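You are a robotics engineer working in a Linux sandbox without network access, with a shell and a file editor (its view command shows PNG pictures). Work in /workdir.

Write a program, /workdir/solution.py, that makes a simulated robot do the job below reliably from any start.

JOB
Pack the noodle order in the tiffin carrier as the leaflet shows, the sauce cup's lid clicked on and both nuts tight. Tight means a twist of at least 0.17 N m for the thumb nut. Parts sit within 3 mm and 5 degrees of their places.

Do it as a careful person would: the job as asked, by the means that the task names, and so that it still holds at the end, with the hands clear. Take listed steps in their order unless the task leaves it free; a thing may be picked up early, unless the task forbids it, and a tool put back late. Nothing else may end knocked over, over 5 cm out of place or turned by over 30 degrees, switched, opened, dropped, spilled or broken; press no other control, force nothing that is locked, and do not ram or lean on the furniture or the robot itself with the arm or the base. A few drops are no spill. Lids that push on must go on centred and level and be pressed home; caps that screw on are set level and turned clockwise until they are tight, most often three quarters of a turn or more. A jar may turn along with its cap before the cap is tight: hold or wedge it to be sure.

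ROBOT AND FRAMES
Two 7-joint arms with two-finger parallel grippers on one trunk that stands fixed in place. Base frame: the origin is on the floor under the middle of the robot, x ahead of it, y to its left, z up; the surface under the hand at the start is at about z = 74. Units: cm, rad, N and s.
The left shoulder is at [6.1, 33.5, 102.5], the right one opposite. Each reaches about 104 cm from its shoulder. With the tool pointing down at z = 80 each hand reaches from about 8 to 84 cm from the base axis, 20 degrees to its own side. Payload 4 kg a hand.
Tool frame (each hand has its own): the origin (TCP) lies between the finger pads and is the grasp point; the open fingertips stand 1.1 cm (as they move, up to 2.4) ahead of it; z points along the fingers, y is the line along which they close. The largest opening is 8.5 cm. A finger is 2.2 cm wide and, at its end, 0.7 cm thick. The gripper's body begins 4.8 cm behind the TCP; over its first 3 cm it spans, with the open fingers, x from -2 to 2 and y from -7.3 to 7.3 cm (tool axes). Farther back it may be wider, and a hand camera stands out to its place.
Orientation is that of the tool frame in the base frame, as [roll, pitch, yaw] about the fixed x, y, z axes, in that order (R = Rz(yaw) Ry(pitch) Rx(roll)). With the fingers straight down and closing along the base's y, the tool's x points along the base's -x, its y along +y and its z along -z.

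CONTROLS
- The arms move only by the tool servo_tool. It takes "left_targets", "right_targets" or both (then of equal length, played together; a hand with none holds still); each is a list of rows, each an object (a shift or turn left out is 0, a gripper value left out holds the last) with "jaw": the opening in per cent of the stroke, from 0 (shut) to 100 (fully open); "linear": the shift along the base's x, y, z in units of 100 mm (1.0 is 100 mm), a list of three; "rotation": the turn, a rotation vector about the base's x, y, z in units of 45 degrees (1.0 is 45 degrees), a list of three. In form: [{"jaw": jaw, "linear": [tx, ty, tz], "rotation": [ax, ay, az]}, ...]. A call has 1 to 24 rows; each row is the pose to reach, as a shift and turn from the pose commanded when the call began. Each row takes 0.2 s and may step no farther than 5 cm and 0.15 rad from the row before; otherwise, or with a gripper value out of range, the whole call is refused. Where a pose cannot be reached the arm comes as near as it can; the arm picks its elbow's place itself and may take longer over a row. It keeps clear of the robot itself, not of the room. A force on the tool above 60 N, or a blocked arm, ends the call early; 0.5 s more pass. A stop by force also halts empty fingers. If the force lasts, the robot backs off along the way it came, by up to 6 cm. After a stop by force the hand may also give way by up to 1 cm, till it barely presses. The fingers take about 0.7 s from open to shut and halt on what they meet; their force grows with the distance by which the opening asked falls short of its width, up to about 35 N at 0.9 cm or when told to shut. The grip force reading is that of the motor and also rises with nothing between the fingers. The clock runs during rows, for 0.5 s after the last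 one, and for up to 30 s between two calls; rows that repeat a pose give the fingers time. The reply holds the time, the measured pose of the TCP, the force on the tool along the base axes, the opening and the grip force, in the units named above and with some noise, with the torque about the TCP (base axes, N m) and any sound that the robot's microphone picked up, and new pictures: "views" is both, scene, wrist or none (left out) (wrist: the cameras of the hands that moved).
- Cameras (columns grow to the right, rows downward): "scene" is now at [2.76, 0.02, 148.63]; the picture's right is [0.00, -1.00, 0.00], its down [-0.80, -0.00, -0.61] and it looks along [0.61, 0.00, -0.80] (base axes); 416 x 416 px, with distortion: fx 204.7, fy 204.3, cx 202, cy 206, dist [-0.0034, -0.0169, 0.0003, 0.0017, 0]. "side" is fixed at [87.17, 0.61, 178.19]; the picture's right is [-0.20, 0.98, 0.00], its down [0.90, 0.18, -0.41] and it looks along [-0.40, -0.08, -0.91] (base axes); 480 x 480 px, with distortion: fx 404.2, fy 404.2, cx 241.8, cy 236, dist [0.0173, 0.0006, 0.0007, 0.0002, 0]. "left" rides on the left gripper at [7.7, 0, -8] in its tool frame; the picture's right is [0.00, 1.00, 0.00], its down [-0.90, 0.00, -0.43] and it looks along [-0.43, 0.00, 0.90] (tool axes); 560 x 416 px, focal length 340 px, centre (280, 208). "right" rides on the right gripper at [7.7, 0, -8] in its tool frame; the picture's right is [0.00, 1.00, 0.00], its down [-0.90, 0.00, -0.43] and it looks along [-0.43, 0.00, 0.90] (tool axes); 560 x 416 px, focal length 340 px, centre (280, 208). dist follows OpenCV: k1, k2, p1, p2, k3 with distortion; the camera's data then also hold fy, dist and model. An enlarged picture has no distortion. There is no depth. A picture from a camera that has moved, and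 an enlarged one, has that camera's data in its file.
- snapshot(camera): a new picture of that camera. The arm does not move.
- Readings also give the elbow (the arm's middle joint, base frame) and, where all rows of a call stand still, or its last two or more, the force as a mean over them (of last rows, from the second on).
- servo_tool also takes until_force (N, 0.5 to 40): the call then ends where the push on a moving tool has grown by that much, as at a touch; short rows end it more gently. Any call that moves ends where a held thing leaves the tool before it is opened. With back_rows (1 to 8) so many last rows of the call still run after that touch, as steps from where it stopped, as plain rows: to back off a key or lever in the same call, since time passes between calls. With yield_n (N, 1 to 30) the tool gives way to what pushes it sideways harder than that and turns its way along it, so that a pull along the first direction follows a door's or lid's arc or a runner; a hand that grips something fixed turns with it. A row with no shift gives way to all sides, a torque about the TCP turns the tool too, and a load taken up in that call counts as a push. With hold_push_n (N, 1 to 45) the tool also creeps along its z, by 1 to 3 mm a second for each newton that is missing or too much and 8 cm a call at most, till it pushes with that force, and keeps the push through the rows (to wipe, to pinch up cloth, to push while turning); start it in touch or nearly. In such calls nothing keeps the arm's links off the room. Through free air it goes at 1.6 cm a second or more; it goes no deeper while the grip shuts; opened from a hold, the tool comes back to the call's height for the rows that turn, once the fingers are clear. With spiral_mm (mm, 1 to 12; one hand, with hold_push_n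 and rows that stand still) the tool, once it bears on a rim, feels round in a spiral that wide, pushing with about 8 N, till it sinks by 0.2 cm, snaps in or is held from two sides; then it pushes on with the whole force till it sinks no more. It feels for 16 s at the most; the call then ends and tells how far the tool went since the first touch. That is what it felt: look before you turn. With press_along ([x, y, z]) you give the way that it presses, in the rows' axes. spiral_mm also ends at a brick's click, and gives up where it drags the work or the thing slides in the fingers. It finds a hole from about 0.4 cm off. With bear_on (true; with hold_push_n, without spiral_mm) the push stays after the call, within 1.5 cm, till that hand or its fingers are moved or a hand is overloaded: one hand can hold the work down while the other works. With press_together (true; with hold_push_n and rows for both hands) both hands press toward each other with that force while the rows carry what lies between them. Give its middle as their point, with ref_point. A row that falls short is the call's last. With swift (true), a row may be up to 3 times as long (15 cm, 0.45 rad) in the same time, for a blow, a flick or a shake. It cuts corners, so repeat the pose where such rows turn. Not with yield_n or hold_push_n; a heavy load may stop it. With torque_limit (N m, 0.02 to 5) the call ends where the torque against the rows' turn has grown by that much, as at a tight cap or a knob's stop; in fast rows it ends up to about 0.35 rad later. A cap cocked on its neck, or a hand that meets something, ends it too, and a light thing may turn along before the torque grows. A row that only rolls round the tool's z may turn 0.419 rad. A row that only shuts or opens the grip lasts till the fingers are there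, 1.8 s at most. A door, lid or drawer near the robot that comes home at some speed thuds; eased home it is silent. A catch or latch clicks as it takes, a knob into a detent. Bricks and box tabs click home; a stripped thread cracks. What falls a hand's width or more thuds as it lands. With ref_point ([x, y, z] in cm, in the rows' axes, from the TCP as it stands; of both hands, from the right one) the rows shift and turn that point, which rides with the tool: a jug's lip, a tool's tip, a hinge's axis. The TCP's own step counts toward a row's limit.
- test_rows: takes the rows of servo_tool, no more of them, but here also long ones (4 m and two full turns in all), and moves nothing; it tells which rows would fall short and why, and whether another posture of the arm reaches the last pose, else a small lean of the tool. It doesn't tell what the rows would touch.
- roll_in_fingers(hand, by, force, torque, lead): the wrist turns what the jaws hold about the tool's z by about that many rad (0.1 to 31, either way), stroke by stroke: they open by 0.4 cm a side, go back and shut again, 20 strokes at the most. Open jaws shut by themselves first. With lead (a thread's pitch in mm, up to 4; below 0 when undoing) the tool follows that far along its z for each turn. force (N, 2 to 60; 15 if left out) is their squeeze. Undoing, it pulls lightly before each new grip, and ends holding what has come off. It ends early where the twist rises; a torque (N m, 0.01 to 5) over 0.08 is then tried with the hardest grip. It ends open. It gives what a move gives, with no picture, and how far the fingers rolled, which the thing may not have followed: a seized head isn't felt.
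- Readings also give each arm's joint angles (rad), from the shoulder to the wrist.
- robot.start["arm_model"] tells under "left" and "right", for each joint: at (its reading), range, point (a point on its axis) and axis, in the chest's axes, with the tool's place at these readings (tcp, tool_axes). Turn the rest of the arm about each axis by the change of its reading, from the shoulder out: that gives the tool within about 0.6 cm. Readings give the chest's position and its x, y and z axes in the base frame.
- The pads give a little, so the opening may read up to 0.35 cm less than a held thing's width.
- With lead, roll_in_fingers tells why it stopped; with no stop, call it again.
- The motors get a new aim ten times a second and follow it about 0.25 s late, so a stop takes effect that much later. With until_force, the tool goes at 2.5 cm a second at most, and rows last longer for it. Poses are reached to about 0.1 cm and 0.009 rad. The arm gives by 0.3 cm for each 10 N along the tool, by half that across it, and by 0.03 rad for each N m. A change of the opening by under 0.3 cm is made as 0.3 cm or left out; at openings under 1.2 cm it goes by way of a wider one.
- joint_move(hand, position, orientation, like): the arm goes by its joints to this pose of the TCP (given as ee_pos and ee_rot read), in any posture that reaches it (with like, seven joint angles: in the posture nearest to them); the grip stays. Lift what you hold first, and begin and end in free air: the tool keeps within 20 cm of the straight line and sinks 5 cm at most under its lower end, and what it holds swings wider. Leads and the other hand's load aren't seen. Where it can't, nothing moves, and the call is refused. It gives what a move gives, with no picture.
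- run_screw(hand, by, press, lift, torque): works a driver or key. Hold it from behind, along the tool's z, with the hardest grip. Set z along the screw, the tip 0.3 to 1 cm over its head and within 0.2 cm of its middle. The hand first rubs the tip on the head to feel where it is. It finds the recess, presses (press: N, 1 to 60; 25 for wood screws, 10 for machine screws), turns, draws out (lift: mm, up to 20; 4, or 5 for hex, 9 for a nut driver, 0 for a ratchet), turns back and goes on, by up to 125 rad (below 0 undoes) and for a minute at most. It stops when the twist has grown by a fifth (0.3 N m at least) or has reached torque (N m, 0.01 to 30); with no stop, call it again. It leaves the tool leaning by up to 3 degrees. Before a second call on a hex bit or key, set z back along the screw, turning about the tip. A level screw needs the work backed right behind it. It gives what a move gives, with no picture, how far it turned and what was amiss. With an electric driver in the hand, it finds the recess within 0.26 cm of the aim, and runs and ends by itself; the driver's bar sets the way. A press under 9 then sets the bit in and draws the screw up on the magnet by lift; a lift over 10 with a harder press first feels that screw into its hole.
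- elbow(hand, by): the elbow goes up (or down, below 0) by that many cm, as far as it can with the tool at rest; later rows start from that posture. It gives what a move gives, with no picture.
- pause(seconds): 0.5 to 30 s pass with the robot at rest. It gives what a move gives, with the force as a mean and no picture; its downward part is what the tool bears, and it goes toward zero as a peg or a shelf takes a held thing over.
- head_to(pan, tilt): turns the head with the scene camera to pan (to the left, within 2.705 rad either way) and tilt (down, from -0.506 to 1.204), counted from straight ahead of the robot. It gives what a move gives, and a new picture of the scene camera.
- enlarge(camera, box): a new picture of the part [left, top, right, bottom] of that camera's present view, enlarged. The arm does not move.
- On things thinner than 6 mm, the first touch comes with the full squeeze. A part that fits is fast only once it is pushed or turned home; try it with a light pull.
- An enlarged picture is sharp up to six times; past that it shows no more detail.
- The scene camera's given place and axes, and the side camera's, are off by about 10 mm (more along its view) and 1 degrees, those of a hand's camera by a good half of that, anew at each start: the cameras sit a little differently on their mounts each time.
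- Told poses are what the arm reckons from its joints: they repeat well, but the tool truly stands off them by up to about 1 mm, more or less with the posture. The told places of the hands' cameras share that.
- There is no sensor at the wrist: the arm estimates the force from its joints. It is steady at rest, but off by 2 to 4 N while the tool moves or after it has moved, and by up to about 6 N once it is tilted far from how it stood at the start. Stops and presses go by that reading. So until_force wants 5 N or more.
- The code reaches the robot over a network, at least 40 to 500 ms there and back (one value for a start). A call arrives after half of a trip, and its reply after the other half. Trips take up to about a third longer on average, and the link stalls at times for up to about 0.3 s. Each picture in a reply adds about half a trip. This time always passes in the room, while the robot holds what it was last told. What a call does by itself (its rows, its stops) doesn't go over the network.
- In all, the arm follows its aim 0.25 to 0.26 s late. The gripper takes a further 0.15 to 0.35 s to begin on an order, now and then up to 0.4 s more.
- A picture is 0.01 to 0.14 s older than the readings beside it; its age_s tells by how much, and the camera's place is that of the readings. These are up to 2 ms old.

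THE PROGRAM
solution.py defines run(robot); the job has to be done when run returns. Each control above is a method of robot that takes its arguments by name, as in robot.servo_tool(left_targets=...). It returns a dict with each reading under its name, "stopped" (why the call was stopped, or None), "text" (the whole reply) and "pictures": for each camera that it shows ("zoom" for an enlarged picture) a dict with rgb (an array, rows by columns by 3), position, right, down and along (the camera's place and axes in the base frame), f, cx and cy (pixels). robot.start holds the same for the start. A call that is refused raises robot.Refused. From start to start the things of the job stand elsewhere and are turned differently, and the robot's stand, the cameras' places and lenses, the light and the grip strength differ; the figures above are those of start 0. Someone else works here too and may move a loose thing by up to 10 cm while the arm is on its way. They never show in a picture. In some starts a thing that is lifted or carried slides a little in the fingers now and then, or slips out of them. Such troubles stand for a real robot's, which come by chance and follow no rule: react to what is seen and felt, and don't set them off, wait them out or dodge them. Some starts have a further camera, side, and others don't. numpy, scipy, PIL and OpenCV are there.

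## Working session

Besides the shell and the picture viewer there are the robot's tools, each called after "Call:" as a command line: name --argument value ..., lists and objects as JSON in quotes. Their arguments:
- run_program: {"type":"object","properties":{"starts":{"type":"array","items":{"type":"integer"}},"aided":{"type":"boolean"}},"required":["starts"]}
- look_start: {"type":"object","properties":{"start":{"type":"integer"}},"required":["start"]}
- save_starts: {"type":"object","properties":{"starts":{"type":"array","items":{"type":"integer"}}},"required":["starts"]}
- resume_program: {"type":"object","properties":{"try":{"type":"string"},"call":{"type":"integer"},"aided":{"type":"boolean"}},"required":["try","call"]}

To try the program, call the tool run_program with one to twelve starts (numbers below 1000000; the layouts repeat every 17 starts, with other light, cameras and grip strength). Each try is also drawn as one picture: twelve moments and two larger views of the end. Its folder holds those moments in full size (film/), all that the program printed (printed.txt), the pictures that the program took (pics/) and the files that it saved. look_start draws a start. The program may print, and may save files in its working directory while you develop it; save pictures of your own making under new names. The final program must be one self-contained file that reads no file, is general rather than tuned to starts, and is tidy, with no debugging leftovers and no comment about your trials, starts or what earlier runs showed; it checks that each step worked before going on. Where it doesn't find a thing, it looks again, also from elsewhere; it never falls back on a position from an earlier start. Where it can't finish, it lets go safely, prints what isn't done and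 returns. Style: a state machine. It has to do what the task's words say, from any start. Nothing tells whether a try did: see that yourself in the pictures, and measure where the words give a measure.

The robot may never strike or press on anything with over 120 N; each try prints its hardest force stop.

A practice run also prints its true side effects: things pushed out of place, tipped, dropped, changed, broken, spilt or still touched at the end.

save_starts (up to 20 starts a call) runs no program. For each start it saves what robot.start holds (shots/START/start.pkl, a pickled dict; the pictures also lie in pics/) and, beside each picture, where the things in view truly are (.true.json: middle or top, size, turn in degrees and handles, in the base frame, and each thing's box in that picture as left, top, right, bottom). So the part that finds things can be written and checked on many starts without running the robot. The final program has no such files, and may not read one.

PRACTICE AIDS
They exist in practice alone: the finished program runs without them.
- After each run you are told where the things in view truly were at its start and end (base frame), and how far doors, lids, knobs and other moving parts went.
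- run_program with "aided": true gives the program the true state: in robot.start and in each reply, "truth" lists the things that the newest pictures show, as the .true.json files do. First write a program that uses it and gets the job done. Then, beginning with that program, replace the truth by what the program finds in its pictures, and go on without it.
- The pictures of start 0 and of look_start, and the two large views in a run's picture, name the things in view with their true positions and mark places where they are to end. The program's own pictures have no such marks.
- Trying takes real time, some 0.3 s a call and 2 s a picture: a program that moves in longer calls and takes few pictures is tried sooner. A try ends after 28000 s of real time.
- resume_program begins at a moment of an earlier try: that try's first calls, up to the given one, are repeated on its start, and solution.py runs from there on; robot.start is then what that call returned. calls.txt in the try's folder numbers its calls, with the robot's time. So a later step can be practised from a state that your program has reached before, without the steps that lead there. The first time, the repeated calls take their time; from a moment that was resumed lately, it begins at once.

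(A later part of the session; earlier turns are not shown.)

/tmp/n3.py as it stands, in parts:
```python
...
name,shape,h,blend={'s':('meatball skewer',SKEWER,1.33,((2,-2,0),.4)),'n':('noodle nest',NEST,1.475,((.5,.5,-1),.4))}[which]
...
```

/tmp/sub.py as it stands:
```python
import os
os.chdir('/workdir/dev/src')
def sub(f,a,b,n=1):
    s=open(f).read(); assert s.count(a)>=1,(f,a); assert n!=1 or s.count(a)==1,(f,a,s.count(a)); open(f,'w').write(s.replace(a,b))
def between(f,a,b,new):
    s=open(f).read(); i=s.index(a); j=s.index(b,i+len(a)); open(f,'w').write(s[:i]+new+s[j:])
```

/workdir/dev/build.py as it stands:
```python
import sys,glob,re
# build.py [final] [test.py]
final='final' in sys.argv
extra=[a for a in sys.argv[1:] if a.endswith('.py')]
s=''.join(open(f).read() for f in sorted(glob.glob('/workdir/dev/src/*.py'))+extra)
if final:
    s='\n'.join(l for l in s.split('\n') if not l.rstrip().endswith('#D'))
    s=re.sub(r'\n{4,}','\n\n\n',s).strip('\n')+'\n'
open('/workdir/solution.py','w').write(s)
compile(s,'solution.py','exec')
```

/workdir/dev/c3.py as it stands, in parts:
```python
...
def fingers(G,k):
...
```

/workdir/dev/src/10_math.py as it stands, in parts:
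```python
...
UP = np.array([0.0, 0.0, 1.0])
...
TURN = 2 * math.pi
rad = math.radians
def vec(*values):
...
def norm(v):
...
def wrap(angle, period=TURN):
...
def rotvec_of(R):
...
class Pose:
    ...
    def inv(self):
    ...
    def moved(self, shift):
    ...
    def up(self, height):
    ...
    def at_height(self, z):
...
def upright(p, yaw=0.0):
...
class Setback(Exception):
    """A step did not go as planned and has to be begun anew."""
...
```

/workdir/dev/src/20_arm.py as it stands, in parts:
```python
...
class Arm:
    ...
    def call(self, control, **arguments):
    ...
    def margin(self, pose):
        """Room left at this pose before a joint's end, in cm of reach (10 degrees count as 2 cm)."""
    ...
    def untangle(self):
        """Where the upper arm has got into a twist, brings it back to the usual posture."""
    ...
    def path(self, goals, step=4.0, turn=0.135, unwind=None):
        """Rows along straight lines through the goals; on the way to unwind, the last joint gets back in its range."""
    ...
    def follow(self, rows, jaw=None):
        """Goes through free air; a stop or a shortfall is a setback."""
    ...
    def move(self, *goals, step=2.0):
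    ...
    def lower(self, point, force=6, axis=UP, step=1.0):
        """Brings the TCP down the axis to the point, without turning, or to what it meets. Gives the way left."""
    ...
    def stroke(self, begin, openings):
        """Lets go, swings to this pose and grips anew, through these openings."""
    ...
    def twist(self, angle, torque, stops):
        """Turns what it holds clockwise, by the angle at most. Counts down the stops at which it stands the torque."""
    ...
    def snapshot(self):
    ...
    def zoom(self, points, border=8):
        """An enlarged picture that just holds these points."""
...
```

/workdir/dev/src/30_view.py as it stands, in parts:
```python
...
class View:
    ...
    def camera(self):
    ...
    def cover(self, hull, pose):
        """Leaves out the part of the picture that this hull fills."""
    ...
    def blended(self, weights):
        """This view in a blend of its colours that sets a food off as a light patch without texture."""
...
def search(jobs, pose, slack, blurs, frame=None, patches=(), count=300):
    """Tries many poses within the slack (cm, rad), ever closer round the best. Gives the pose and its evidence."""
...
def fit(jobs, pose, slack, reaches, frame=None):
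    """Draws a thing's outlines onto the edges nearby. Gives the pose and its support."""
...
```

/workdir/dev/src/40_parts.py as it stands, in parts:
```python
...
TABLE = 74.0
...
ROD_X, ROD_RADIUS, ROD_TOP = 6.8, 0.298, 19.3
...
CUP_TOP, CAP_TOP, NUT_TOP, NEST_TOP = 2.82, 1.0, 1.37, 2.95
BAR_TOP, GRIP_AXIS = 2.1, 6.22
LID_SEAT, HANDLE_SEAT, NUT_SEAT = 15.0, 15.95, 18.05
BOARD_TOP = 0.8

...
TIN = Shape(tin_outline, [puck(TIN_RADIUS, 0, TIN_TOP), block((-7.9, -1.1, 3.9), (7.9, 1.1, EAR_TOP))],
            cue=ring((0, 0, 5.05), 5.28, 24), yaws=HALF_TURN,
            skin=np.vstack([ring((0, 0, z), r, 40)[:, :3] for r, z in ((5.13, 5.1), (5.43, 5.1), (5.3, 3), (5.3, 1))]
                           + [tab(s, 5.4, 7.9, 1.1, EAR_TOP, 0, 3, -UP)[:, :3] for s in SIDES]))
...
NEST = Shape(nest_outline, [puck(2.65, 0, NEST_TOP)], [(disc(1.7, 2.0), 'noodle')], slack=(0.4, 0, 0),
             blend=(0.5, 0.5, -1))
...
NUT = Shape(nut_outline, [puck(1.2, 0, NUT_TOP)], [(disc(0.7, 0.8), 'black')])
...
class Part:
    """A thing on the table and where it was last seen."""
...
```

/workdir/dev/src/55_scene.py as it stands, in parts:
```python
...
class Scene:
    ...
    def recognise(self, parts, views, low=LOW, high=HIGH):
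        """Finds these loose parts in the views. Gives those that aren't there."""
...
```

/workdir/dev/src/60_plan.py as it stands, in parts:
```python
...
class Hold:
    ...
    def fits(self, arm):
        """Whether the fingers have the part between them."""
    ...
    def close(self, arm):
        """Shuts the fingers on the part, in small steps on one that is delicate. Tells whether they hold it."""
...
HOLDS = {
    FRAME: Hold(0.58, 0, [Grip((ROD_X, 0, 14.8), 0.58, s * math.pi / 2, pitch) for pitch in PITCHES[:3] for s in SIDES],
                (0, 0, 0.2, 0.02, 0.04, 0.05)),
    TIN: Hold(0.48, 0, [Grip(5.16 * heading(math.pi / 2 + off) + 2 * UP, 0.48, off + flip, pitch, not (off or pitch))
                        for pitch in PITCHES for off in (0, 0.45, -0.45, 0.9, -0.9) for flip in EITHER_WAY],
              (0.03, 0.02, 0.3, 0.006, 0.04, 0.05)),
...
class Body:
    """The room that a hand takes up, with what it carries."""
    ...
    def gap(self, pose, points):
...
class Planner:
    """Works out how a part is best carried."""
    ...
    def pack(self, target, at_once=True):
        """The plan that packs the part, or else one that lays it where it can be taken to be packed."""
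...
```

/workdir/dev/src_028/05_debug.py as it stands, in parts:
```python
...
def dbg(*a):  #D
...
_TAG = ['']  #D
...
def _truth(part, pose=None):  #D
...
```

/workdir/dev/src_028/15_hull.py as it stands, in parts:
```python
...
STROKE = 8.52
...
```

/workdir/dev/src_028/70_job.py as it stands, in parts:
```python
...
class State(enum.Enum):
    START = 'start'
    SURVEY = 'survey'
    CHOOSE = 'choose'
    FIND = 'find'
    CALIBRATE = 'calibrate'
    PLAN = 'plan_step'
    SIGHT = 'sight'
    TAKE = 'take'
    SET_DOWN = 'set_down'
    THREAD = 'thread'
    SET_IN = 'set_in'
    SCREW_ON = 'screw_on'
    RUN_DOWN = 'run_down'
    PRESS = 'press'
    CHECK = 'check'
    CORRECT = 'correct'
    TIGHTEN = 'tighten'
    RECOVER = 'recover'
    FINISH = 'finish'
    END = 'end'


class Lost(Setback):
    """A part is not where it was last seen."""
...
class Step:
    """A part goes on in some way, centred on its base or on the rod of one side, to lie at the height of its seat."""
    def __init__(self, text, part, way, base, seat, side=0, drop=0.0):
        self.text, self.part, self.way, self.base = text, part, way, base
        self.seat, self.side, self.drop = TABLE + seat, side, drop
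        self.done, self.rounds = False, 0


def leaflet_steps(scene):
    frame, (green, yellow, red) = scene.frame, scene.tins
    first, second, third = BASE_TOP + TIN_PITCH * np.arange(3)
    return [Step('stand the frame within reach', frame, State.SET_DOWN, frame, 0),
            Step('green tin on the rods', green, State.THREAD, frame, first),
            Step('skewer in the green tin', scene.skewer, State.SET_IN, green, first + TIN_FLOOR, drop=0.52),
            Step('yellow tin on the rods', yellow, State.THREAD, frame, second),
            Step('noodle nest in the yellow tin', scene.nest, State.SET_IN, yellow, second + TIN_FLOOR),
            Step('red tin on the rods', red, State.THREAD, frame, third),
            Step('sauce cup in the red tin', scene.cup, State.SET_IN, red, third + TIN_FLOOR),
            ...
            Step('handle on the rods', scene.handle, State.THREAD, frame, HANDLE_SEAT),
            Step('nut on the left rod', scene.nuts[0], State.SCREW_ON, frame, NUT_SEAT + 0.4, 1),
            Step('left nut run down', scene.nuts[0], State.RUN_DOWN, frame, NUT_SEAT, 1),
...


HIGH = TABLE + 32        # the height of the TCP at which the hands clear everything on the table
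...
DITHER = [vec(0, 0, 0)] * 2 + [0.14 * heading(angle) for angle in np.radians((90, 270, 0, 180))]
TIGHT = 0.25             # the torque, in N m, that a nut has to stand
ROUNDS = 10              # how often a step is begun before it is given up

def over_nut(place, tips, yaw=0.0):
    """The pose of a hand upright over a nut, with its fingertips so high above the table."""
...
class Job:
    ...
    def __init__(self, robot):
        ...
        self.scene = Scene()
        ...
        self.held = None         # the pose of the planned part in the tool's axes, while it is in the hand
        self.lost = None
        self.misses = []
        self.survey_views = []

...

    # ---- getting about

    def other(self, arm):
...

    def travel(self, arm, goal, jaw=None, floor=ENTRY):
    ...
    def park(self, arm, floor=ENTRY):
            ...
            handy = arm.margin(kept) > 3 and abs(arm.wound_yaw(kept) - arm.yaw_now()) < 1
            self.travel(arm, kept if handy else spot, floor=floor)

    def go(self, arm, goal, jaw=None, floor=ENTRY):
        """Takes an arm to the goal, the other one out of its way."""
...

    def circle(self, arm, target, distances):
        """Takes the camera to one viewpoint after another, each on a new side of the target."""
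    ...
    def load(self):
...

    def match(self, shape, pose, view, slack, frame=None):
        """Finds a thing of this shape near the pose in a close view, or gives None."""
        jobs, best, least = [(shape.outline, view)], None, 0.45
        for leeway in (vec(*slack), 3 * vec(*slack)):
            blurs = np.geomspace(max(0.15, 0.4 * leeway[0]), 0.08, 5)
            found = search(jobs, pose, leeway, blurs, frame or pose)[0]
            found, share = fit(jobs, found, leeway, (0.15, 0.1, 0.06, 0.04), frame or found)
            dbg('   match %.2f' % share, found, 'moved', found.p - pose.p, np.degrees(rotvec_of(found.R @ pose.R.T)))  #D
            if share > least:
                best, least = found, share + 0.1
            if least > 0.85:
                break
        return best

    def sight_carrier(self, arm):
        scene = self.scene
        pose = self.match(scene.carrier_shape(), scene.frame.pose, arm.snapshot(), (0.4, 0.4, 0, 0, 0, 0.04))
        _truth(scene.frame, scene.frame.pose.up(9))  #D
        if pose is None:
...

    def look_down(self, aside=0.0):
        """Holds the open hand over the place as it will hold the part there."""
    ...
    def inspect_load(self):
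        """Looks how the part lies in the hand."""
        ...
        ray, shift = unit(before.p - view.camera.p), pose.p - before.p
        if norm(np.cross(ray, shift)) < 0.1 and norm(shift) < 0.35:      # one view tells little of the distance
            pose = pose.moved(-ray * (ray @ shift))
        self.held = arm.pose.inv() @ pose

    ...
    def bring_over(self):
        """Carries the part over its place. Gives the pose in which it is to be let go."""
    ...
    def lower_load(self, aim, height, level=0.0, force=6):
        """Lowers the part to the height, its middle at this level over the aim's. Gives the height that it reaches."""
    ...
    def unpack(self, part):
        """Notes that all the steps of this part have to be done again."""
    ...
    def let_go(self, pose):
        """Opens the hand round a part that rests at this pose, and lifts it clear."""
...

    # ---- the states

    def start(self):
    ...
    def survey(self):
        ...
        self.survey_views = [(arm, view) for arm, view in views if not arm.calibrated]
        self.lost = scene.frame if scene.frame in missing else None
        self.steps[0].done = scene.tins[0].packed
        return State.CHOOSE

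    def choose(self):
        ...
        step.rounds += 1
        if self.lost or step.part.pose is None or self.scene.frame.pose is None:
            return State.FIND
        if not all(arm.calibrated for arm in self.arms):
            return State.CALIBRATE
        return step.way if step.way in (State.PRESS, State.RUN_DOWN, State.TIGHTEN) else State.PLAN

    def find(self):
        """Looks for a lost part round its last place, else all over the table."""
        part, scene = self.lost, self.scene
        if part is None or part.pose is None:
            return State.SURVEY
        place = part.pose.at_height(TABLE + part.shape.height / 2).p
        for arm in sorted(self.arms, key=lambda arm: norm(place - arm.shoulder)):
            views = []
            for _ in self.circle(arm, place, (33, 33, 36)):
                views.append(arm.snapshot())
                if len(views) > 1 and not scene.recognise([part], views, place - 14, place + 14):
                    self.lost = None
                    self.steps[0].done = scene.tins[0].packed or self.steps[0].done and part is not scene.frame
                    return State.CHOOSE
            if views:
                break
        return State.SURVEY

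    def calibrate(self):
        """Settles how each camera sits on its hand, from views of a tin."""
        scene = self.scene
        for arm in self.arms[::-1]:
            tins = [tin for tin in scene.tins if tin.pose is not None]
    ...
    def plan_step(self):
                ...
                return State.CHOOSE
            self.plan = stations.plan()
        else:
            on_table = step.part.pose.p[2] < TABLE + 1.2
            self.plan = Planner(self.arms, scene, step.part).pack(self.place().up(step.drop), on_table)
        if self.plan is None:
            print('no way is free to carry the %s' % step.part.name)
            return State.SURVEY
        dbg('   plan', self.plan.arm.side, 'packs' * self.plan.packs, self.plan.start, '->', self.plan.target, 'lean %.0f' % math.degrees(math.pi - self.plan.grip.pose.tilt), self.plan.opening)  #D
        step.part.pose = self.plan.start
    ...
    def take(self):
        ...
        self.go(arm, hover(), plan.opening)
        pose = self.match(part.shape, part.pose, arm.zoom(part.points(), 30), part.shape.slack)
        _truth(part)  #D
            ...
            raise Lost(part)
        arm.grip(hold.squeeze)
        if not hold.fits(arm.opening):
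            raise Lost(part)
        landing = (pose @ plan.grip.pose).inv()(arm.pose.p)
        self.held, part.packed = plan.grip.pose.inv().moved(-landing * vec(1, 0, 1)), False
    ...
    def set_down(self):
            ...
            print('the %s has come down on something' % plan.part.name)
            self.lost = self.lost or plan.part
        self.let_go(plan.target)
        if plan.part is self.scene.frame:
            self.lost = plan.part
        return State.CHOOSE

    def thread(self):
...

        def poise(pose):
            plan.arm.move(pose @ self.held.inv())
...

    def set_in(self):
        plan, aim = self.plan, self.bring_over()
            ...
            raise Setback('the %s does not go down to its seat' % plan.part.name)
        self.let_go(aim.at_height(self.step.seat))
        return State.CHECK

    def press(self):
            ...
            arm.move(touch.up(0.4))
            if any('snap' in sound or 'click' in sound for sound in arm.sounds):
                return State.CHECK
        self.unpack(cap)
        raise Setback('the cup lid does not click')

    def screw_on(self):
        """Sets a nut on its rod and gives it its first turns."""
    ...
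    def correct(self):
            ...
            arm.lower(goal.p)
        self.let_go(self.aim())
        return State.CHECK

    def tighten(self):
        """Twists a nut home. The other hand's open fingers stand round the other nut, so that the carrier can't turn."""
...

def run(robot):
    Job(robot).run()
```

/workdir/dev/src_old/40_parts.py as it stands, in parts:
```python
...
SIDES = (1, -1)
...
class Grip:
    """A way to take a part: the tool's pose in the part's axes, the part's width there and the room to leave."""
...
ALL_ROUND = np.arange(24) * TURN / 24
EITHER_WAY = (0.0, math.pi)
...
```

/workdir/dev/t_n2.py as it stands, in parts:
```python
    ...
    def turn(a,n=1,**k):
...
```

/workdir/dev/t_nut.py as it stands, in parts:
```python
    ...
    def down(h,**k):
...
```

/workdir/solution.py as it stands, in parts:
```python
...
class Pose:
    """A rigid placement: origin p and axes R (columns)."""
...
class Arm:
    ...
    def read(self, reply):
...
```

```bash
cd /workdir/dev; cat > /tmp/e3.py <<'E'
from sub import *
F='70_job.py'
sub(F,"""    SCREW_ON = 'screw_on'
    RUN_DOWN = 'run_down'
""","""    SET_ON = 'set_on'
""")
sub(F,"""        self.done, self.rounds = False, 0
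""","""        self.done, self.rounds = False, 0
        self.looks = 0           # how often the part may yet be looked for in its place
        self.failures = []       # the arms and poses with which this step has gone wrong
        self.flaw = None         # what is amiss with it and can't be helped
""")
between(F,"            Step('nut on the left rod'","HIGH = ","""            Step('nut on the left rod', scene.nuts[0], State.SET_ON, frame, NUT_START, 1),
            Step('nut on the right rod', scene.nuts[1], State.SET_ON, frame, NUT_START, -1),
            Step('left nut run down', scene.nuts[0], State.TIGHTEN, frame, NUT_SEAT + 0.15, 1),
            Step('right nut tight', scene.nuts[1], State.TIGHTEN, frame, NUT_SEAT, -1),
            Step('left nut tight', scene.nuts[0], State.TIGHTEN, frame, NUT_SEAT, 1)]


""")
sub('40_parts.py','LID_SEAT, HANDLE_SEAT, NUT_SEAT = 15.0, 15.95, 18.05\n','LID_SEAT, HANDLE_SEAT = 15.0, 15.95\nNUT_START, NUT_SEAT, THREAD_PITCH = 18.65, 18.05, 0.1\n')
sub(F,"""ROUNDS = 10 ""","""SWING = 0.8              # how far the fingers turn to either side on a nut, clear of the handle's grip
ROUNDS = 12 """)
between(F,"        self.lost = None\n","    # ---- getting about","""        self.lost = []           # the parts that have to be looked for
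        self.misses = []
        self.survey_views = []

    def run(self):
        state, setbacks, bumps = State.START, 0, 0
        while state is not State.END:
            _TAG[0] = state.name + ' ' + (self.step.part.name if self.step else '')  #D
            dbg('==', _TAG[0])  #D
            try:
                state = getattr(self, state.value)()
                if state is State.CHOOSE:
                    setbacks = 0
            except Setback as setback:
                print('%s: %s' % (state.name, setback))
                dbg('SETBACK', setback)  #D
                self.note(setback)
                setbacks, bumps = setbacks + 1, bumps + isinstance(setback, Bump)
                state = State.RECOVER if setbacks < 5 and bumps < 4 else State.FINISH

    def note(self, setback):
        \"\"\"Keeps in mind what has to be done otherwise after this setback.\"\"\"
        plan = self.plan
        if plan and plan.part is self.step.part:
            self.step.failures += [(plan.arm, pose @ plan.grip.pose) for pose in (plan.start, plan.target)]
        if isinstance(setback, Lost):
            self.lose(setback.part)
        if isinstance(setback, Bump):
            self.lose(*(part for part in self.scene.parts if not part.packed))

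    def lose(self, *parts):
        self.lost += [part for part in parts if part not in self.lost]

""")
sub(F,"""            self.travel(arm, kept if handy else spot, floor=floor)
""","""            self.travel(arm, kept if handy else spot, floor=floor)
        arm.untangle()
""")
between(F,"    def match(self","    def sight_carrier","""    def match(self, shape, pose, view, slack, frame=None):
        \"\"\"Finds a thing of this shape near the pose in a close view, or gives None.\"\"\"
        jobs, best, least = [(shape.outline, view.blended(shape.blend) if shape.blend else view)], None, 0.45
        middle = NEST_TOP / 2 * UP
        if shape is NEST and slack[2]:       # it may lie aslant, but only its middle counts
            slack, frame = vec(*slack[:3], 0.15, 0.15, 0), (frame or pose).moved(pose(middle) - (frame or pose).p)
        for leeway in (vec(*slack), 3 * vec(*slack)):
            blurs = np.geomspace(max(0.15, 0.4 * leeway[0]), 0.08, 5)
            found = search(jobs, pose, leeway, blurs, frame or pose)[0]
            found, share = fit(jobs, found, leeway, (0.15, 0.1, 0.06, 0.04), frame or found)
            dbg('   match %.2f' % share, found, 'moved', found.p - pose.p, np.degrees(rotvec_of(found.R @ pose.R.T)))  #D
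            if share > least:
                best, least = found, share + 0.1
            if least > 0.85:
                break
        return pose.moved(best(middle) - pose(middle)) if best and shape is NEST else best

""")
sub(F,"""        if norm(np.cross(ray, shift)) < 0.1 and norm(shift) < 0.35:      # one view tells little of the distance
            pose = pose.moved(-ray * (ray @ shift))
""","""        if plan.part.shape is NEST or norm(np.cross(ray, shift)) < 0.1 and norm(shift) < 0.35:
            pose = pose.moved(-ray * (ray @ shift))          # one view tells little of the distance
""")
sub(F,"""    # ---- the states
""","""    def leave_in_place(self):
        self.step.part.packed, self.step.looks = True, 2
        self.let_go(self.aim())
        return State.CHECK

    # ---- the states
""")
sub(F,"""        self.lost = scene.frame if scene.frame in missing else None
        self.steps[0].done = scene.tins[0].packed
""","""        self.lost = [scene.frame] if scene.frame in missing else []
        self.steps[0].done = scene.tins[0].packed
        if self.step and (self.lost or self.step.part in missing):
            self.step.rounds += 3
""")
between(F,"        if self.lost or step.part.pose is None","    def calibrate","""        if self.lost or step.part.pose is None or self.scene.frame.pose is None:
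            return State.FIND
        if not all(arm.calibrated for arm in self.arms):
            return State.CALIBRATE
        if step.looks:
            return State.CHECK
        return step.way if step.way in (State.PRESS, State.TIGHTEN) else State.PLAN

    def find(self):
        \"\"\"Looks for a lost part round its last place, else all over the table.\"\"\"
        scene = self.scene
        if not 0 < len(self.lost) < 3 or any(part.pose is None for part in self.lost):
            return State.SURVEY
        part = scene.frame if scene.frame in self.lost else self.lost[0]
        place = part.pose.at_height(TABLE + part.shape.height / 2).p
        for arm in sorted(self.arms, key=lambda arm: norm(place - arm.shoulder)):
            views = []
            for _ in self.circle(arm, place, (33, 33, 36)):
                views.append(arm.snapshot())
                if len(views) > 1 and not scene.recognise([part], views, place - 14, place + 14):
                    self.lost.remove(part)
                    self.steps[0].done = scene.tins[0].packed or self.steps[0].done and part is not scene.frame
                    return State.CHOOSE
            if views:
                break
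        return State.SURVEY

""")
sub(F,"stations.plan()","stations.plan(step.failures)")
sub(F,"""            self.plan = Planner(self.arms, scene, step.part).pack(self.place().up(step.drop), on_table)
""","""            planner = Planner(self.arms, scene, step.part, step.failures)
            self.plan = planner.pack(self.place().up(step.drop), on_table)
""")
sub(F,"""% step.part.name)
            return State.SURVEY""","""% step.part.name)
            step.rounds += 2
            return State.SURVEY""")
between(F,"        pose = self.match(part.shape, part.pose, arm.zoom(part.points(), 30)","        moved = ","""        view = arm.zoom(part.points(), 30)
        pose = self.match(part.shape, part.pose, view, part.shape.slack)
        _truth(part)  #D
        if pose is None:
            if any(miss.shape is part.shape and norm(miss.pose.p - part.pose.p) < 1.5 for miss in self.misses):
                self.scene.phantoms.append(Part('', part.shape, part.pose))
            self.misses.append(Part('', part.shape, part.pose))
            raise Lost(part)
        if part.shape.blend:             # a food lies no lower than the table and no higher than the board
            ray = pose.p - view.camera.p
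            pose = pose.moved(ray * (np.clip(pose.p[2], TABLE, TABLE + BOARD_TOP) - pose.p[2]) / ray[2])
""")
sub(F,"""        arm.grip(hold.squeeze)
        if not hold.fits(arm.opening):
            raise Lost(part)
""","""        if not hold.close(arm):
            raise Lost(part)
""")
sub(F,"""        if not hold.fits(arm.opening):
            raise Setback('the %s has not""","""        if not hold.fits(arm):
            raise Setback('the %s has not""")
sub(F,"""            self.lost = self.lost or plan.part
        self.let_go(plan.target)
        if plan.part is self.scene.frame:
            self.lost = plan.part
""","""            self.lose(plan.part)
        self.let_go(plan.target)
        if plan.part is self.scene.frame:
            self.lose(plan.part)
""")
between(F,"        def poise(pose):","    def set_in","""        def sink(pose, height):
            \"\"\"Lowers the part. Gives how far it stays short of the height and how far it has slid in the fingers.\"\"\"
            before = self.held(holes)
            self.lower_load(pose, height, level)
            self.inspect_load()
            dbg('   slid', np.linalg.norm(self.held(holes) - before, axis=1))  #D
            return (self.load()(holes)[:, 2].max() - level - height,
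                    np.linalg.norm(self.held(holes) - before, axis=1).max())
        for shift in DITHER:
            poise = aim.moved(shift).at_height(flush + 1.3)
            plan.arm.move(poise @ self.held.inv())
            self.inspect_load()
            if norm(rotvec_of(self.load().R @ poise.R.T)) > 0.01:
                plan.arm.move(poise @ self.held.inv())
            if max(sink(poise, flush - 0.4)) < 0.3:
                break
        else:
            raise Setback('the %s does not go onto the rods' % plan.part.name)
        above = min(flush - 0.4, aim.p[2] + 1.2)
        self.lower_load(aim.moved(shift / 2), above, level)
        for shift in DITHER:
            if sink(aim.moved(shift / 2), aim.p[2] - 0.15)[0] < 0.45:
                return self.leave_in_place()
            plan.arm.move(aim.at_height(above) @ self.held.inv(), step=0.4)
        raise Setback('the %s is stuck above its seat' % plan.part.name)

""")
sub(F,"""        self.let_go(aim.at_height(self.step.seat))
        return State.CHECK
""","""        return self.leave_in_place()
""")
sub(F,"""in arm.sounds):
                return State.CHECK
""","""in arm.sounds):
                self.step.looks = 2
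                return State.CHECK
""")
between(F,"    def screw_on(self):","def run(robot):",'''    def set_on(self):
        """Sets a nut on its rod, down to where the thread begins."""
        aim, tip = self.bring_over(), TABLE + ROD_TOP
        for shift in DITHER[1:]:
            poise = aim.moved(shift).at_height(tip + 0.7)
            self.plan.arm.move(poise @ self.held.inv())
            if self.lower_load(poise, aim.p[2] - 0.05) < tip - 0.25:
                return self.leave_in_place()
        raise Setback('the nut does not go onto its rod')

    def check(self):
        """Looks whether the part lies in its place."""
        step, arm = self.step, self.plan.arm
        part, base, loose = step.part, step.base, step.way in (State.SET_IN, State.PRESS)
        self.look_down(0.0 if step.looks == 2 else 3.0)
        step.looks -= 1
        if not loose:
            slack = (0.15, 0.15, 0.2, 0.005, 0.02, 0.01)
        else:
            slack = (0.6, 0.6, 0 if part.shape.blend else 0.05, 0, 0, 0 if part.shape.round else 0.1)
        view = arm.zoom(np.vstack([self.aim()(part.shape.skin), base.points()][:1 + (base.shape is TIN)]), 25)
        pose = self.match(part.shape, self.aim(), view, slack)
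        _truth(part, self.aim())  #D
        if pose is None:
            if not step.looks:
                self.unpack(part)
                self.lose(part)
            raise Lost(self.scene.frame)
        part.pose, part.packed, step.looks = pose, True, 0
        if base.shape is TIN:
            view.cover(part.shape.hull, pose)
            base.pose = fit([(tin_outline, view)], base.pose, (0.1, 0.1, 0, 0, 0, 0.005), (0.15, 0.08, 0.04))[0]
        error = self.aim().inv() @ pose
        dbg('   ERROR', part.name, error, 'base', base.pose)  #D
        _truth(base, base.pose.up(5))  #D
        if part.shape is not NUT and (abs(error.p[2]) > 0.45 or error.tilt > 0.05):
            self.unpack(part)
            raise Setback('the %s does not lie flat on its seat' % part.name)
        off = loose * max(norm(error.p[:2]) / 0.3, abs(error.yaw) / rad(5))
        step.flaw = 'it lies off its place' if off > 1 else None
        if off > 0.55 and step.rounds < ROUNDS - 2:
            step.rounds += 2
            return State.CORRECT
        step.done = True
        return State.CHOOSE

    def correct(self):
        """Takes the part again where it lies in its tin, and shifts it to its place."""
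        plan, step = self.plan, self.step
        arm, part, points, body = plan.arm, plan.part, self.scene.points(plan.part), Body(plan.hold.narrow)
        inwards = (self.aim().p - part.pose.p) * vec(1, 1, 0)
        options = []
        for spin in ALL_ROUND if part.shape.round else [0.0]:
            for inset in (0.0, 0.7):
                grip = upright((0, 0, step.drop), spin) @ plan.grip.pose
                along = grip.R[:, 0] * np.sign(inwards @ part.pose.R @ grip.R[:, 0])
                tool, goal = (pose @ grip.moved(inset * along) for pose in (part.pose, self.aim()))
                room = min(body.gap(tool, points), body.gap(goal, points))
                if room > -0.1 and min(arm.margin(tool), arm.margin(tool.at_height(arm.pose.p[2]))) > 0.5:
                    options.append((min(room, 0.3) - 0.1 * abs(wrap(spin)) - 0.2 * inset, tool, goal))
        if not options:
            step.done = True
            return State.CHOOSE
        _, tool, goal = max(options, key=lambda option: option[0])
        self.go(arm, tool.at_height(arm.pose.p[2]), plan.hold.narrow)
        step.looks = 2
        arm.move(tool.up(3), step=3.0)
        if arm.lower(tool.p) < 0.25 and plan.hold.close(arm):
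            arm.move(goal.up(0.3 * (not step.drop)), step=0.3)
            arm.lower(goal.p)
        return self.leave_in_place()

    def tighten(self):
        """Screws a nut down. The other hand's open fingers stand round the other nut, so that the carrier can't turn."""
        step, scene, nut = self.step, self.scene, self.step.part
        turner, holder = self.arms[::step.side]
        hold, rod, place = HOLDS[NUT], scene.rod(step.side), self.place().p
        across = max((scene.frame.pose.yaw + flip for flip in EITHER_WAY),
                     key=lambda yaw: min(turner.margin(over_nut(place, 19, yaw + s * SWING)) for s in SIDES))
        self.go(turner, over_nut(place, 20.7, across), STROKE)
        self.sight_carrier(turner)
        self.sight_nut(turner, self.place().at_height(nut.pose.p[2]), (0.2, 0.2, 0, 0, 0, 0))
        fork = scene.frame.pose @ Grip((-rod * ROD_X, 0, NUT_SEAT + 0.45), hold.narrow, math.pi * (rod < 0), -0.5).pose
        self.travel(holder, fork.up(3), hold.narrow)
        grip, stops = over_nut(nut.pose.p, NUT_SEAT + 0.4, across + SWING), 3
        turner.follow(turner.path([grip.up(2)]), hold.narrow)
        if holder.lower(fork.p) > 0.25 or turner.lower(grip.p) > 0.25:
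            raise Setback('the fingers do not get round the nuts')
        for _ in range(32):
            turner.stroke(grip, hold.width + vec(0.7, 0.35, 0, -hold.width))
            if not hold.fits(turner):
                raise Setback('the fingers have missed the nut')
            stops = turner.twist(2 * SWING, TIGHT, stops)
            nut.pose = nut.pose.at_height(max(TABLE + NUT_SEAT, nut.pose.p[2] - THREAD_PITCH * 2 * SWING / TURN))
            if not stops or nut.pose.p[2] < step.seat:
                break
        for arm in (turner, holder):
            arm.grip(hold.narrow + 0.6)
        for arm in (turner, holder):
            arm.move(arm.pose.up(2.5))
        self.park(holder)
        self.travel(turner, over_nut(grip.p, 20.7, across), STROKE)
        self.sight_nut(turner, nut.pose, (0.02, 0.02, 0.3, 0, 0, 0))
        _truth(scene.frame, scene.frame.pose.up(9))  #D
        step.done = nut.pose.p[2] < step.seat + 0.3 and (not stops or step.seat > TABLE + NUT_SEAT)
        return State.CHOOSE

    def recover(self):
        """Puts down what is in the hand, and clears the hands."""
        plan = self.plan
        for arm in self.arms:
            arm.call('pause', seconds=0.5)
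        if self.held is not None:
            if plan.hold.fits(plan.arm):
                plan.target = plan.start
                return State.SET_DOWN
            plan.part.pose, self.held = upright(self.load().at_height(TABLE).p), None
            if plan.packs and norm((plan.part.pose.p - self.place().p)[:2]) < 4:
                self.step.looks = 1
            else:
                self.lose(plan.part)
        self.clear_hands()
        return State.CHOOSE

    def finish(self):
        try:
            if self.held is not None:
                self.plan.arm.lower(self.plan.arm.pose.p - (self.load().p[2] - TABLE) * UP)
                self.held = None
            self.clear_hands()
        except Setback as setback:
            print('The hands may not be clear: %s' % setback)
        undone = [step.text + (' (%s)' % step.flaw if step.flaw else '') for step in self.steps
                  if step.flaw or not step.done]
        print('Not done: ' + '; '.join(undone) if undone else 'The order is packed and both nuts are tight.')
        return State.END


''')
sub(F,"""    def look_down(""","""    def sight_nut(self, arm, pose, slack):
        pose = self.match(NUT, pose, arm.zoom(pose(NUT.skin), 30), slack)
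        _truth(self.step.part)  #D
        if pose is None:
            raise Lost(self.scene.frame)
        self.step.part.pose = pose

    def look_down(""")
sub(F,"""    def circle(""","""    def clear_hands(self):
        \"\"\"Opens both hands a little, and only then takes them away.\"\"\"
        for arm in self.arms:
            if arm.opening < STROKE - 1 and arm.pose.p[2] < HIGH - 1:
                arm.grip(arm.opening + 0.9)
        for arm in self.arms:
            self.park(arm)

    def circle(""")
sub(F,"""        self.let_go(self.aim())
        return State.CHECK

    # ---- the states""","""        self.let_go(self.aim())
        return State.CHECK

    # ---- the states""")
E
./py /tmp/e3.py; cd /workdir; python3 dev/build.py; grep -n "self.lost" dev/src/70_job.py
```

```text
91:        self.lost = []           # the parts that have to be looked for
122:        self.lost += [part for part in parts if part not in self.lost]
332:        self.lost = [scene.frame] if scene.frame in missing else []
334:        if self.step and (self.lost or self.step.part in missing):
343:        if self.lost or step.part.pose is None or self.scene.frame.pose is None:
354:        if not 0 < len(self.lost) < 3 or any(part.pose is None for part in self.lost):
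356:        part = scene.frame if scene.frame in self.lost else self.lost[0]
363:                    self.lost.remove(part)
```

```bash
cd /workdir/dev; cat > /tmp/e4.py <<'E'
from sub import *
F='70_job.py'
sub(F,"nut.pose.p[2] < step.seat:\n","nut.pose.p[2] < step.seat - 0.01:\n")
sub(F,"(frame or pose).moved(pose(middle) - (frame or pose).p)","Pose(pose(middle), (frame or pose).R)")
sub(F,"""        view = arm.zoom(np.vstack([self.aim()(part.shape.skin), base.points()][:1 + (base.shape is TIN)]), 25)
""","""        points = self.aim()(part.shape.skin)
        view = arm.zoom(np.vstack([points, base.points()]) if base.shape is TIN else points, 25)
""")
E
./py /tmp/e4.py; cd /workdir; python3 dev/build.py; cat > dev/names.py <<'E'
# crude undefined-name / unused-name check
import ast,builtins,sys,re
s=open('/workdir/solution.py').read(); t=ast.parse(s)
defined=set(dir(builtins))
for n in ast.walk(t):
    if isinstance(n,(ast.FunctionDef,ast.ClassDef)): defined.add(n.name)
    elif isinstance(n,ast.Name) and isinstance(n.ctx,ast.Store): defined.add(n.id)
    elif isinstance(n,ast.arg): defined.add(n.arg)
    elif isinstance(n,ast.alias): defined.add((n.asname or n.name).split('.')[0])
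    elif isinstance(n,ast.ExceptHandler) and n.name: defined.add(n.name)
print('undefined',{n.id for n in ast.walk(t) if isinstance(n,ast.Name) and n.id not in defined})
attrs={n.attr for n in ast.walk(t) if isinstance(n,ast.Attribute) and isinstance(n.ctx,ast.Store)}|defined
print('attrs?',sorted({n.attr for n in ast.walk(t) if isinstance(n,ast.Attribute) and n.attr not in attrs and not (isinstance(n.value,ast.Name) and n.value.id in('np','cv2','math','Rotation','itertools','re','_np'))}))
top=[n.name for n in ast.walk(t) if isinstance(n,(ast.FunctionDef,ast.ClassDef))]+[x.id for n in t.body if isinstance(n,ast.Assign) for g in n.targets for x in ast.walk(g) if isinstance(x,ast.Name)]
print('unused',[k for k in top if len(re.findall(r'\b%s\b'%k,s))<2])
print('long',[i+1 for i,l in enumerate(s.split('\n')) if len(l)>122 and not l.endswith('#D')])
E
python3 dev/names.py
```

```text
undefined set()
attrs? ['Enum', 'Refused', 'T', 'append', 'argmax', 'as_euler', 'as_matrix', 'as_rotvec', 'astype', 'default_rng', 'dump', 'equations', 'flat', 'index', 'join', 'mean', 'normal', 'query', 'remove', 'replace', 'reshape', 'solve', 'split', 'startswith', 'time', 'transpose', 'value']
unused ['__matmul__', '__call__', '__repr__']
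long []
```

Call:
run_program --starts '[7,34,38,40,47,50]' --aided true

```text
start 7: the program ran to its end; ended at 1302 s after 539 calls; force stops 0; side effects: none; picture: runs/030_start7/film.png
truly, at the start (base frame, cm): tiffin frame middle [61.1, -2.6, 83.6], turned 5.0 degrees; green tin middle [43.9, 24.1, 76.6], turned 66.0 degrees; yellow tin middle [62.8, -23.9, 76.6], turned -121.0 degrees; red tin middle [62.9, 16.3, 76.6], turned -71.0 degrees; meatball skewer middle [40.3, -0.2, 76.1], turned 24.0 degrees; noodle nest middle [42.0, -9.9, 76.2], turned -99.0 degrees; chilli sauce cup middle [48.6, -35.0, 75.4], turned 95.0 degrees; tiffin lid middle [46.0, -21.7, 75.2], turned -90.0 degrees; carrying handle middle [68.3, 32.9, 77.5], turned 147.0 degrees; cup lid middle [60.2, -40.9, 74.5], turned 169.0 degrees; thumb nut middle [69.9, -40.2, 74.7], turned 10.0 degrees; thumb nut middle [78.7, -41.1, 74.7], turned 92.0 degrees; serving board middle [42.9, -3.8, 74.4], turned -99.0 degrees; leaflet middle [85.2, -8.9, 87.3], turned -88.0 degrees
truly, at the end (base frame, cm): tiffin frame middle [58.7, -1.4, 83.6], turned 85.0 degrees; green tin middle [58.6, -1.4, 77.4], turned -95.0 degrees; yellow tin middle [58.7, -1.3, 82.2], turned -95.0 degrees; red tin middle [58.7, -1.4, 87.0], turned 85.0 degrees; meatball skewer middle [58.7, -1.4, 76.8], turned -96.0 degrees; noodle nest middle [58.7, -1.3, 81.7], turned -73.0 degrees; chilli sauce cup middle [58.8, -1.3, 86.5], turned 121.0 degrees; tiffin lid middle [58.7, -1.4, 90.2], turned -94.0 degrees; carrying handle middle [58.7, -1.4, 93.4], turned -95.0 degrees; cup lid middle [58.8, -1.3, 87.8], turned -166.0 degrees; thumb nut middle [58.1, -8.1, 92.7], turned 164.0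 degrees; thumb nut middle [59.2, 5.4, 92.8], turned 40.0 degrees; handle board middle [28.7, -69.3, 81.3], turned -90.0 degrees; table number middle [23.7, -69.3, 79.3], turned -90.0 degrees; slotted stand middle [26.5, -69.3, 76.0], turned -90.0 degrees; noodle tray middle [57.0, 66.5, 74.9], turned -90.0 degrees
TAKE: the green tin is not where it was
TAKE: the skewer has not come along
TIGHTEN: the frame is not where it was
The order is packed and both nuts are tight.

start 34: the program ran to its end; ended at 1510 s after 584 calls; force stops 0; side effects: none; picture: runs/030_start34/film.png
truly, at the start (base frame, cm): tiffin frame middle [63.9, -1.0, 83.6], turned -5.0 degrees; green tin middle [43.7, 23.7, 76.6], turned 50.0 degrees; yellow tin middle [64.1, -21.3, 76.6], turned -123.0 degrees; red tin middle [64.7, 21.4, 76.6], turned -98.0 degrees; meatball skewer middle [48.7, -4.6, 76.0], turned -5.0 degrees; noodle nest middle [41.9, -14.6, 75.9], turned 68.0 degrees; chilli sauce cup middle [48.4, -38.0, 75.4], turned -62.0 degrees; tiffin lid middle [46.7, -26.6, 75.2], turned 168.0 degrees; carrying handle middle [56.7, 38.2, 77.5], turned -167.0 degrees; cup lid middle [68.6, -40.5, 74.5], turned -67.0 degrees; thumb nut middle [40.1, -41.5, 74.7], turned 150.0 degrees; thumb nut middle [50.9, -45.3, 74.7], turned -58.0 degrees; serving board middle [44.0, -3.0, 74.4], turned -90.0 degrees; handle board middle [28.7, -69.3, 81.3], turned -90.0 degrees
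truly, at the end (base frame, cm): tiffin frame middle [59.3, 0.7, 83.6], turned 110.0 degrees; green tin middle [59.3, 0.7, 77.4], turned -70.0 degrees; yellow tin middle [59.3, 0.8, 82.2], turned 110.0 degrees; red tin middle [59.4, 0.6, 87.0], turned 111.0 degrees; meatball skewer middle [59.4, 0.8, 76.8], turned 111.0 degrees; noodle nest middle [59.3, 0.9, 81.7], turned -16.0 degrees; chilli sauce cup middle [59.5, 0.7, 86.5], turned -41.0 degrees; tiffin lid middle [59.4, 0.6, 90.2], turned 158.0 degrees; carrying handle middle [59.3, 0.7, 93.4], turned 110.0 degrees; cup lid middle [59.5, 0.7, 87.7], turned -76.0 degrees; thumb nut middle [56.9, 7.1, 92.8], turned 177.0 degrees; thumb nut middle [61.7, -5.7, 92.7], turned 155.0 degrees; handle board middle [28.7, -69.3, 81.3], turned -90.0 degrees; table number middle [23.7, -69.3, 79.3], turned -90.0 degrees; tomato sauce bottle middle [13.0, -61.3, 81.0], turned -90.0 degrees; slotted stand middle [26.5, -69.3, 76.0], turned -90.0 degrees
TIGHTEN: the frame is not where it was
TIGHTEN: a part slipped out of the right hand
TIGHTEN: the fingers have missed the nut
TIGHTEN: the frame is not where it was
The order is packed and both nuts are tight.

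start 38: the program ran to its end; ended at 1206 s after 484 calls; force stops 0; side effects: none; picture: runs/030_start38/film.png
truly, at the start (base frame, cm): tiffin frame middle [63.4, -0.4, 83.6], turned 91.0 degrees; green tin middle [47.3, 26.3, 76.6], turned -72.0 degrees; yellow tin middle [63.4, -21.3, 76.6], turned -93.0 degrees; red tin middle [64.9, 18.9, 76.6], turned -98.0 degrees; meatball skewer middle [47.4, 6.9, 75.8], turned 28.0 degrees; noodle nest middle [45.8, -8.0, 76.2], turned -110.0 degrees; chilli sauce cup middle [42.6, -37.0, 75.4], turned -125.0 degrees; tiffin lid middle [45.0, -24.7, 75.2], turned -148.0 degrees; carrying handle middle [66.6, 36.5, 77.5], turned -4.0 degrees; cup lid middle [73.1, -41.8, 74.5], turned -176.0 degrees; thumb nut middle [58.3, -37.2, 74.7], turned -157.0 degrees; thumb nut middle [69.4, -35.4, 74.7], turned -136.0 degrees; serving board middle [41.9, -2.0, 74.4], turned -86.0 degrees
truly, at the end (base frame, cm): tiffin frame middle [57.9, -1.2, 83.6], turned 88.0 degrees; green tin middle [57.9, -1.2, 77.4], turned -92.0 degrees; yellow tin middle [57.9, -1.1, 82.2], turned 88.0 degrees; red tin middle [57.9, -1.2, 87.0], turned 88.0 degrees; meatball skewer middle [57.9, -1.1, 76.8], turned -93.0 degrees; noodle nest middle [57.9, -1.2, 81.7], turned -67.0 degrees; chilli sauce cup middle [57.9, -1.3, 86.5], turned -157.0 degrees; tiffin lid middle [57.9, -1.2, 90.2], turned -150.0 degrees; carrying handle middle [57.8, -1.2, 93.5], turned 89.0 degrees; cup lid middle [57.9, -1.3, 87.7], turned -134.0 degrees; thumb nut middle [57.7, -8.0, 92.9], turned -126.0 degrees; thumb nut middle [58.1, 5.6, 92.8], turned 41.0 degrees; handle board middle [28.7, -69.3, 81.3], turned -90.0 degrees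; table number middle [23.7, -69.3, 79.3], turned -90.0 degrees; slotted stand middle [26.5, -69.3, 76.0], turned -90.0 degrees; noodle tray middle [57.0, 66.5, 74.9], turned -90.0 degrees
THREAD: a part slipped out of the left hand
The order is packed and both nuts are tight.

start 40: the program ran to its end; ended at 1328 s after 610 calls; force stops 0; side effects: none; picture: runs/030_start40/film.png
truly, at the start (base frame, cm): tiffin frame middle [59.1, -2.6, 83.6], turned -119.0 degrees; green tin middle [46.3, 25.5, 76.6], turned -96.0 degrees; yellow tin middle [63.0, -23.8, 76.6], turned -90.0 degrees; red tin middle [61.7, 17.3, 76.6], turned -88.0 degrees; meatball skewer middle [38.2, 3.1, 75.8], turned 125.0 degrees; noodle nest middle [44.0, -11.3, 76.2], turned 171.0 degrees; chilli sauce cup middle [47.0, -40.0, 75.4], turned 97.0 degrees; tiffin lid middle [47.2, -22.7, 75.2], turned 19.0 degrees; carrying handle middle [66.2, 31.0, 77.5], turned -21.0 degrees; cup lid middle [55.7, -37.0, 74.5], turned -155.0 degrees; thumb nut middle [78.8, -37.8, 74.7], turned 171.0 degrees; thumb nut middle [65.0, -37.8, 74.7], turned 68.0 degrees; serving board middle [43.7, -2.7, 74.4], turned -88.0 degrees
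truly, at the end (base frame, cm): tiffin frame middle [60.9, -0.9, 83.6], turned -124.0 degrees; green tin middle [60.9, -0.9, 77.4], turned -124.0 degrees; yellow tin middle [60.9, -0.9, 82.2], turned -124.0 degrees; red tin middle [60.9, -1.0, 87.0], turned 56.0 degrees; meatball skewer middle [61.0, -0.9, 76.8], turned -125.0 degrees; noodle nest middle [60.8, -0.9, 81.8], turned 168.0 degrees; chilli sauce cup middle [61.0, -1.0, 86.5], turned 97.0 degrees; tiffin lid middle [60.9, -1.0, 90.2], turned 15.0 degrees; carrying handle middle [60.9, -1.0, 93.4], turned 56.0 degrees; cup lid middle [61.0, -1.0, 87.8], turned -159.0 degrees; thumb nut middle [57.1, -6.5, 92.7], turned -141.0 degrees; thumb nut middle [64.7, 4.8, 92.8], turned -39.0 degrees; handle board middle [28.7, -69.3, 81.3], turned -90.0 degrees; table number middle [23.7, -69.3, 79.3], turned -90.0 degrees; slotted stand middle [26.5, -69.3, 76.0], turned -90.0 degrees; noodle tray middle [57.0, 66.5, 74.9], turned -90.0 degrees
SET_ON: a part slipped out of the right hand
CHECK: the frame is not where it was
TIGHTEN: the frame is not where it was
TIGHTEN: the fingers have missed the nut
The order is packed and both nuts are tight.

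start 47: the program ran to its end; ended at 1224 s after 512 calls; force stops 0; side effects: none; picture: runs/030_start47/film.png
truly, at the start (base frame, cm): tiffin frame middle [58.0, -5.7, 83.6], turned 87.0 degrees; green tin middle [43.8, 22.0, 76.6], turned 100.0 degrees; yellow tin middle [77.0, -36.4, 76.6], turned -136.0 degrees; red tin middle [60.7, 17.0, 76.6], turned 7.0 degrees; meatball skewer middle [42.8, -3.8, 76.1], turned -44.0 degrees; noodle nest middle [41.1, -13.0, 76.0], turned 171.0 degrees; chilli sauce cup middle [70.9, -16.1, 75.4], turned -95.0 degrees; tiffin lid middle [45.9, -31.2, 75.2], turned -49.0 degrees; carrying handle middle [62.5, 33.8, 77.5], turned 94.0 degrees; cup lid middle [61.1, -21.1, 74.5], turned -3.0 degrees; thumb nut middle [48.4, -42.0, 74.7], turned 81.0 degrees; thumb nut middle [71.9, -2.6, 74.7], turned 26.0 degrees; serving board middle [42.3, -2.1, 74.4], turned -96.0 degrees
truly, at the end (base frame, cm): tiffin frame middle [57.7, -9.6, 83.6], turned 83.0 degrees; green tin middle [57.8, -9.7, 77.4], turned -97.0 degrees; yellow tin middle [57.7, -9.6, 82.2], turned -97.0 degrees; red tin middle [57.7, -9.6, 87.0], turned -97.0 degrees; meatball skewer middle [57.8, -9.8, 76.8], turned -96.0 degrees; noodle nest middle [57.6, -9.6, 81.7], turned 168.0 degrees; chilli sauce cup middle [57.4, -10.3, 86.5], turned -72.0 degrees; tiffin lid middle [57.8, -9.5, 90.2], turned -57.0 degrees; carrying handle middle [57.6, -9.5, 93.4], turned -97.0 degrees; cup lid middle [57.4, -10.2, 87.8], turned -26.0 degrees; thumb nut middle [58.6, -2.9, 92.6], turned -110.0 degrees; thumb nut middle [56.9, -16.4, 92.8], turned -158.0 degrees; handle board middle [28.7, -69.3, 81.3], turned -90.0 degrees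; table number middle [23.7, -69.3, 79.3], turned -90.0 degrees; slotted stand middle [26.5, -69.3, 76.0], turned -90.0 degrees; noodle tray middle [57.0, 66.5, 74.9], turned -90.0 degrees
TAKE: the noodle nest has not come along
TIGHTEN: the fingers have missed the nut
The order is packed and both nuts are tight.

start 50: the program ran to its end; ended at 1409 s after 522 calls; force stops 0; side effects: none; picture: runs/030_start50/film.png
truly, at the start (base frame, cm): tiffin frame middle [68.0, -0.9, 83.6], turned -77.0 degrees; green tin middle [48.7, 20.5, 76.6], turned -101.0 degrees; yellow tin middle [69.1, -19.4, 76.6], turned 13.0 degrees; red tin middle [66.5, 20.6, 76.6], turned -70.0 degrees; meatball skewer middle [43.6, -1.6, 75.2], turned -80.0 degrees; noodle nest middle [53.9, -5.1, 76.2], turned -171.0 degrees; chilli sauce cup middle [48.2, -41.1, 75.4], turned 71.0 degrees; tiffin lid middle [52.5, -22.5, 75.2], turned -85.0 degrees; carrying handle middle [57.5, 34.7, 77.5], turned 16.0 degrees; cup lid middle [60.1, -34.7, 74.5], turned -70.0 degrees; thumb nut middle [61.9, -42.8, 74.7], turned -166.0 degrees; thumb nut middle [70.5, -34.7, 74.7], turned 45.0 degrees; serving board middle [51.6, -3.6, 74.4], turned -91.0 degrees
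truly, at the end (base frame, cm): tiffin frame middle [61.1, 4.7, 83.6], turned -113.0 degrees; green tin middle [61.2, 4.6, 77.4], turned -113.0 degrees; yellow tin middle [61.1, 4.7, 82.2], turned 68.0 degrees; red tin middle [61.0, 4.7, 87.0], turned 67.0 degrees; meatball skewer middle [61.2, 4.7, 76.7], turned -113.0 degrees; noodle nest middle [61.1, 4.7, 81.7], turned 151.0 degrees; chilli sauce cup middle [61.2, 4.5, 86.5], turned 78.0 degrees; tiffin lid middle [60.9, 4.6, 90.2], turned -108.0 degrees; carrying handle middle [61.2, 4.7, 93.5], turned 68.0 degrees; cup lid middle [61.2, 4.5, 87.8], turned -108.0 degrees; thumb nut middle [58.5, -1.6, 92.7], turned -84.0 degrees; thumb nut middle [63.7, 11.0, 92.8], turned -156.0 degrees; handle board middle [33.7, -69.3, 81.3], turned -90.0 degrees; tomato sauce bottle middle [18.0, -61.3, 81.0], turned -90.0 degrees; table number middle [28.7, -69.3, 79.3], turned -90.0 degrees; slotted stand middle [31.5, -69.3, 76.0], turned -90.0 degrees
TIGHTEN: the fingers have missed the nut
TIGHTEN: the frame is not where it was
The order is packed and both nuts are tight.
```

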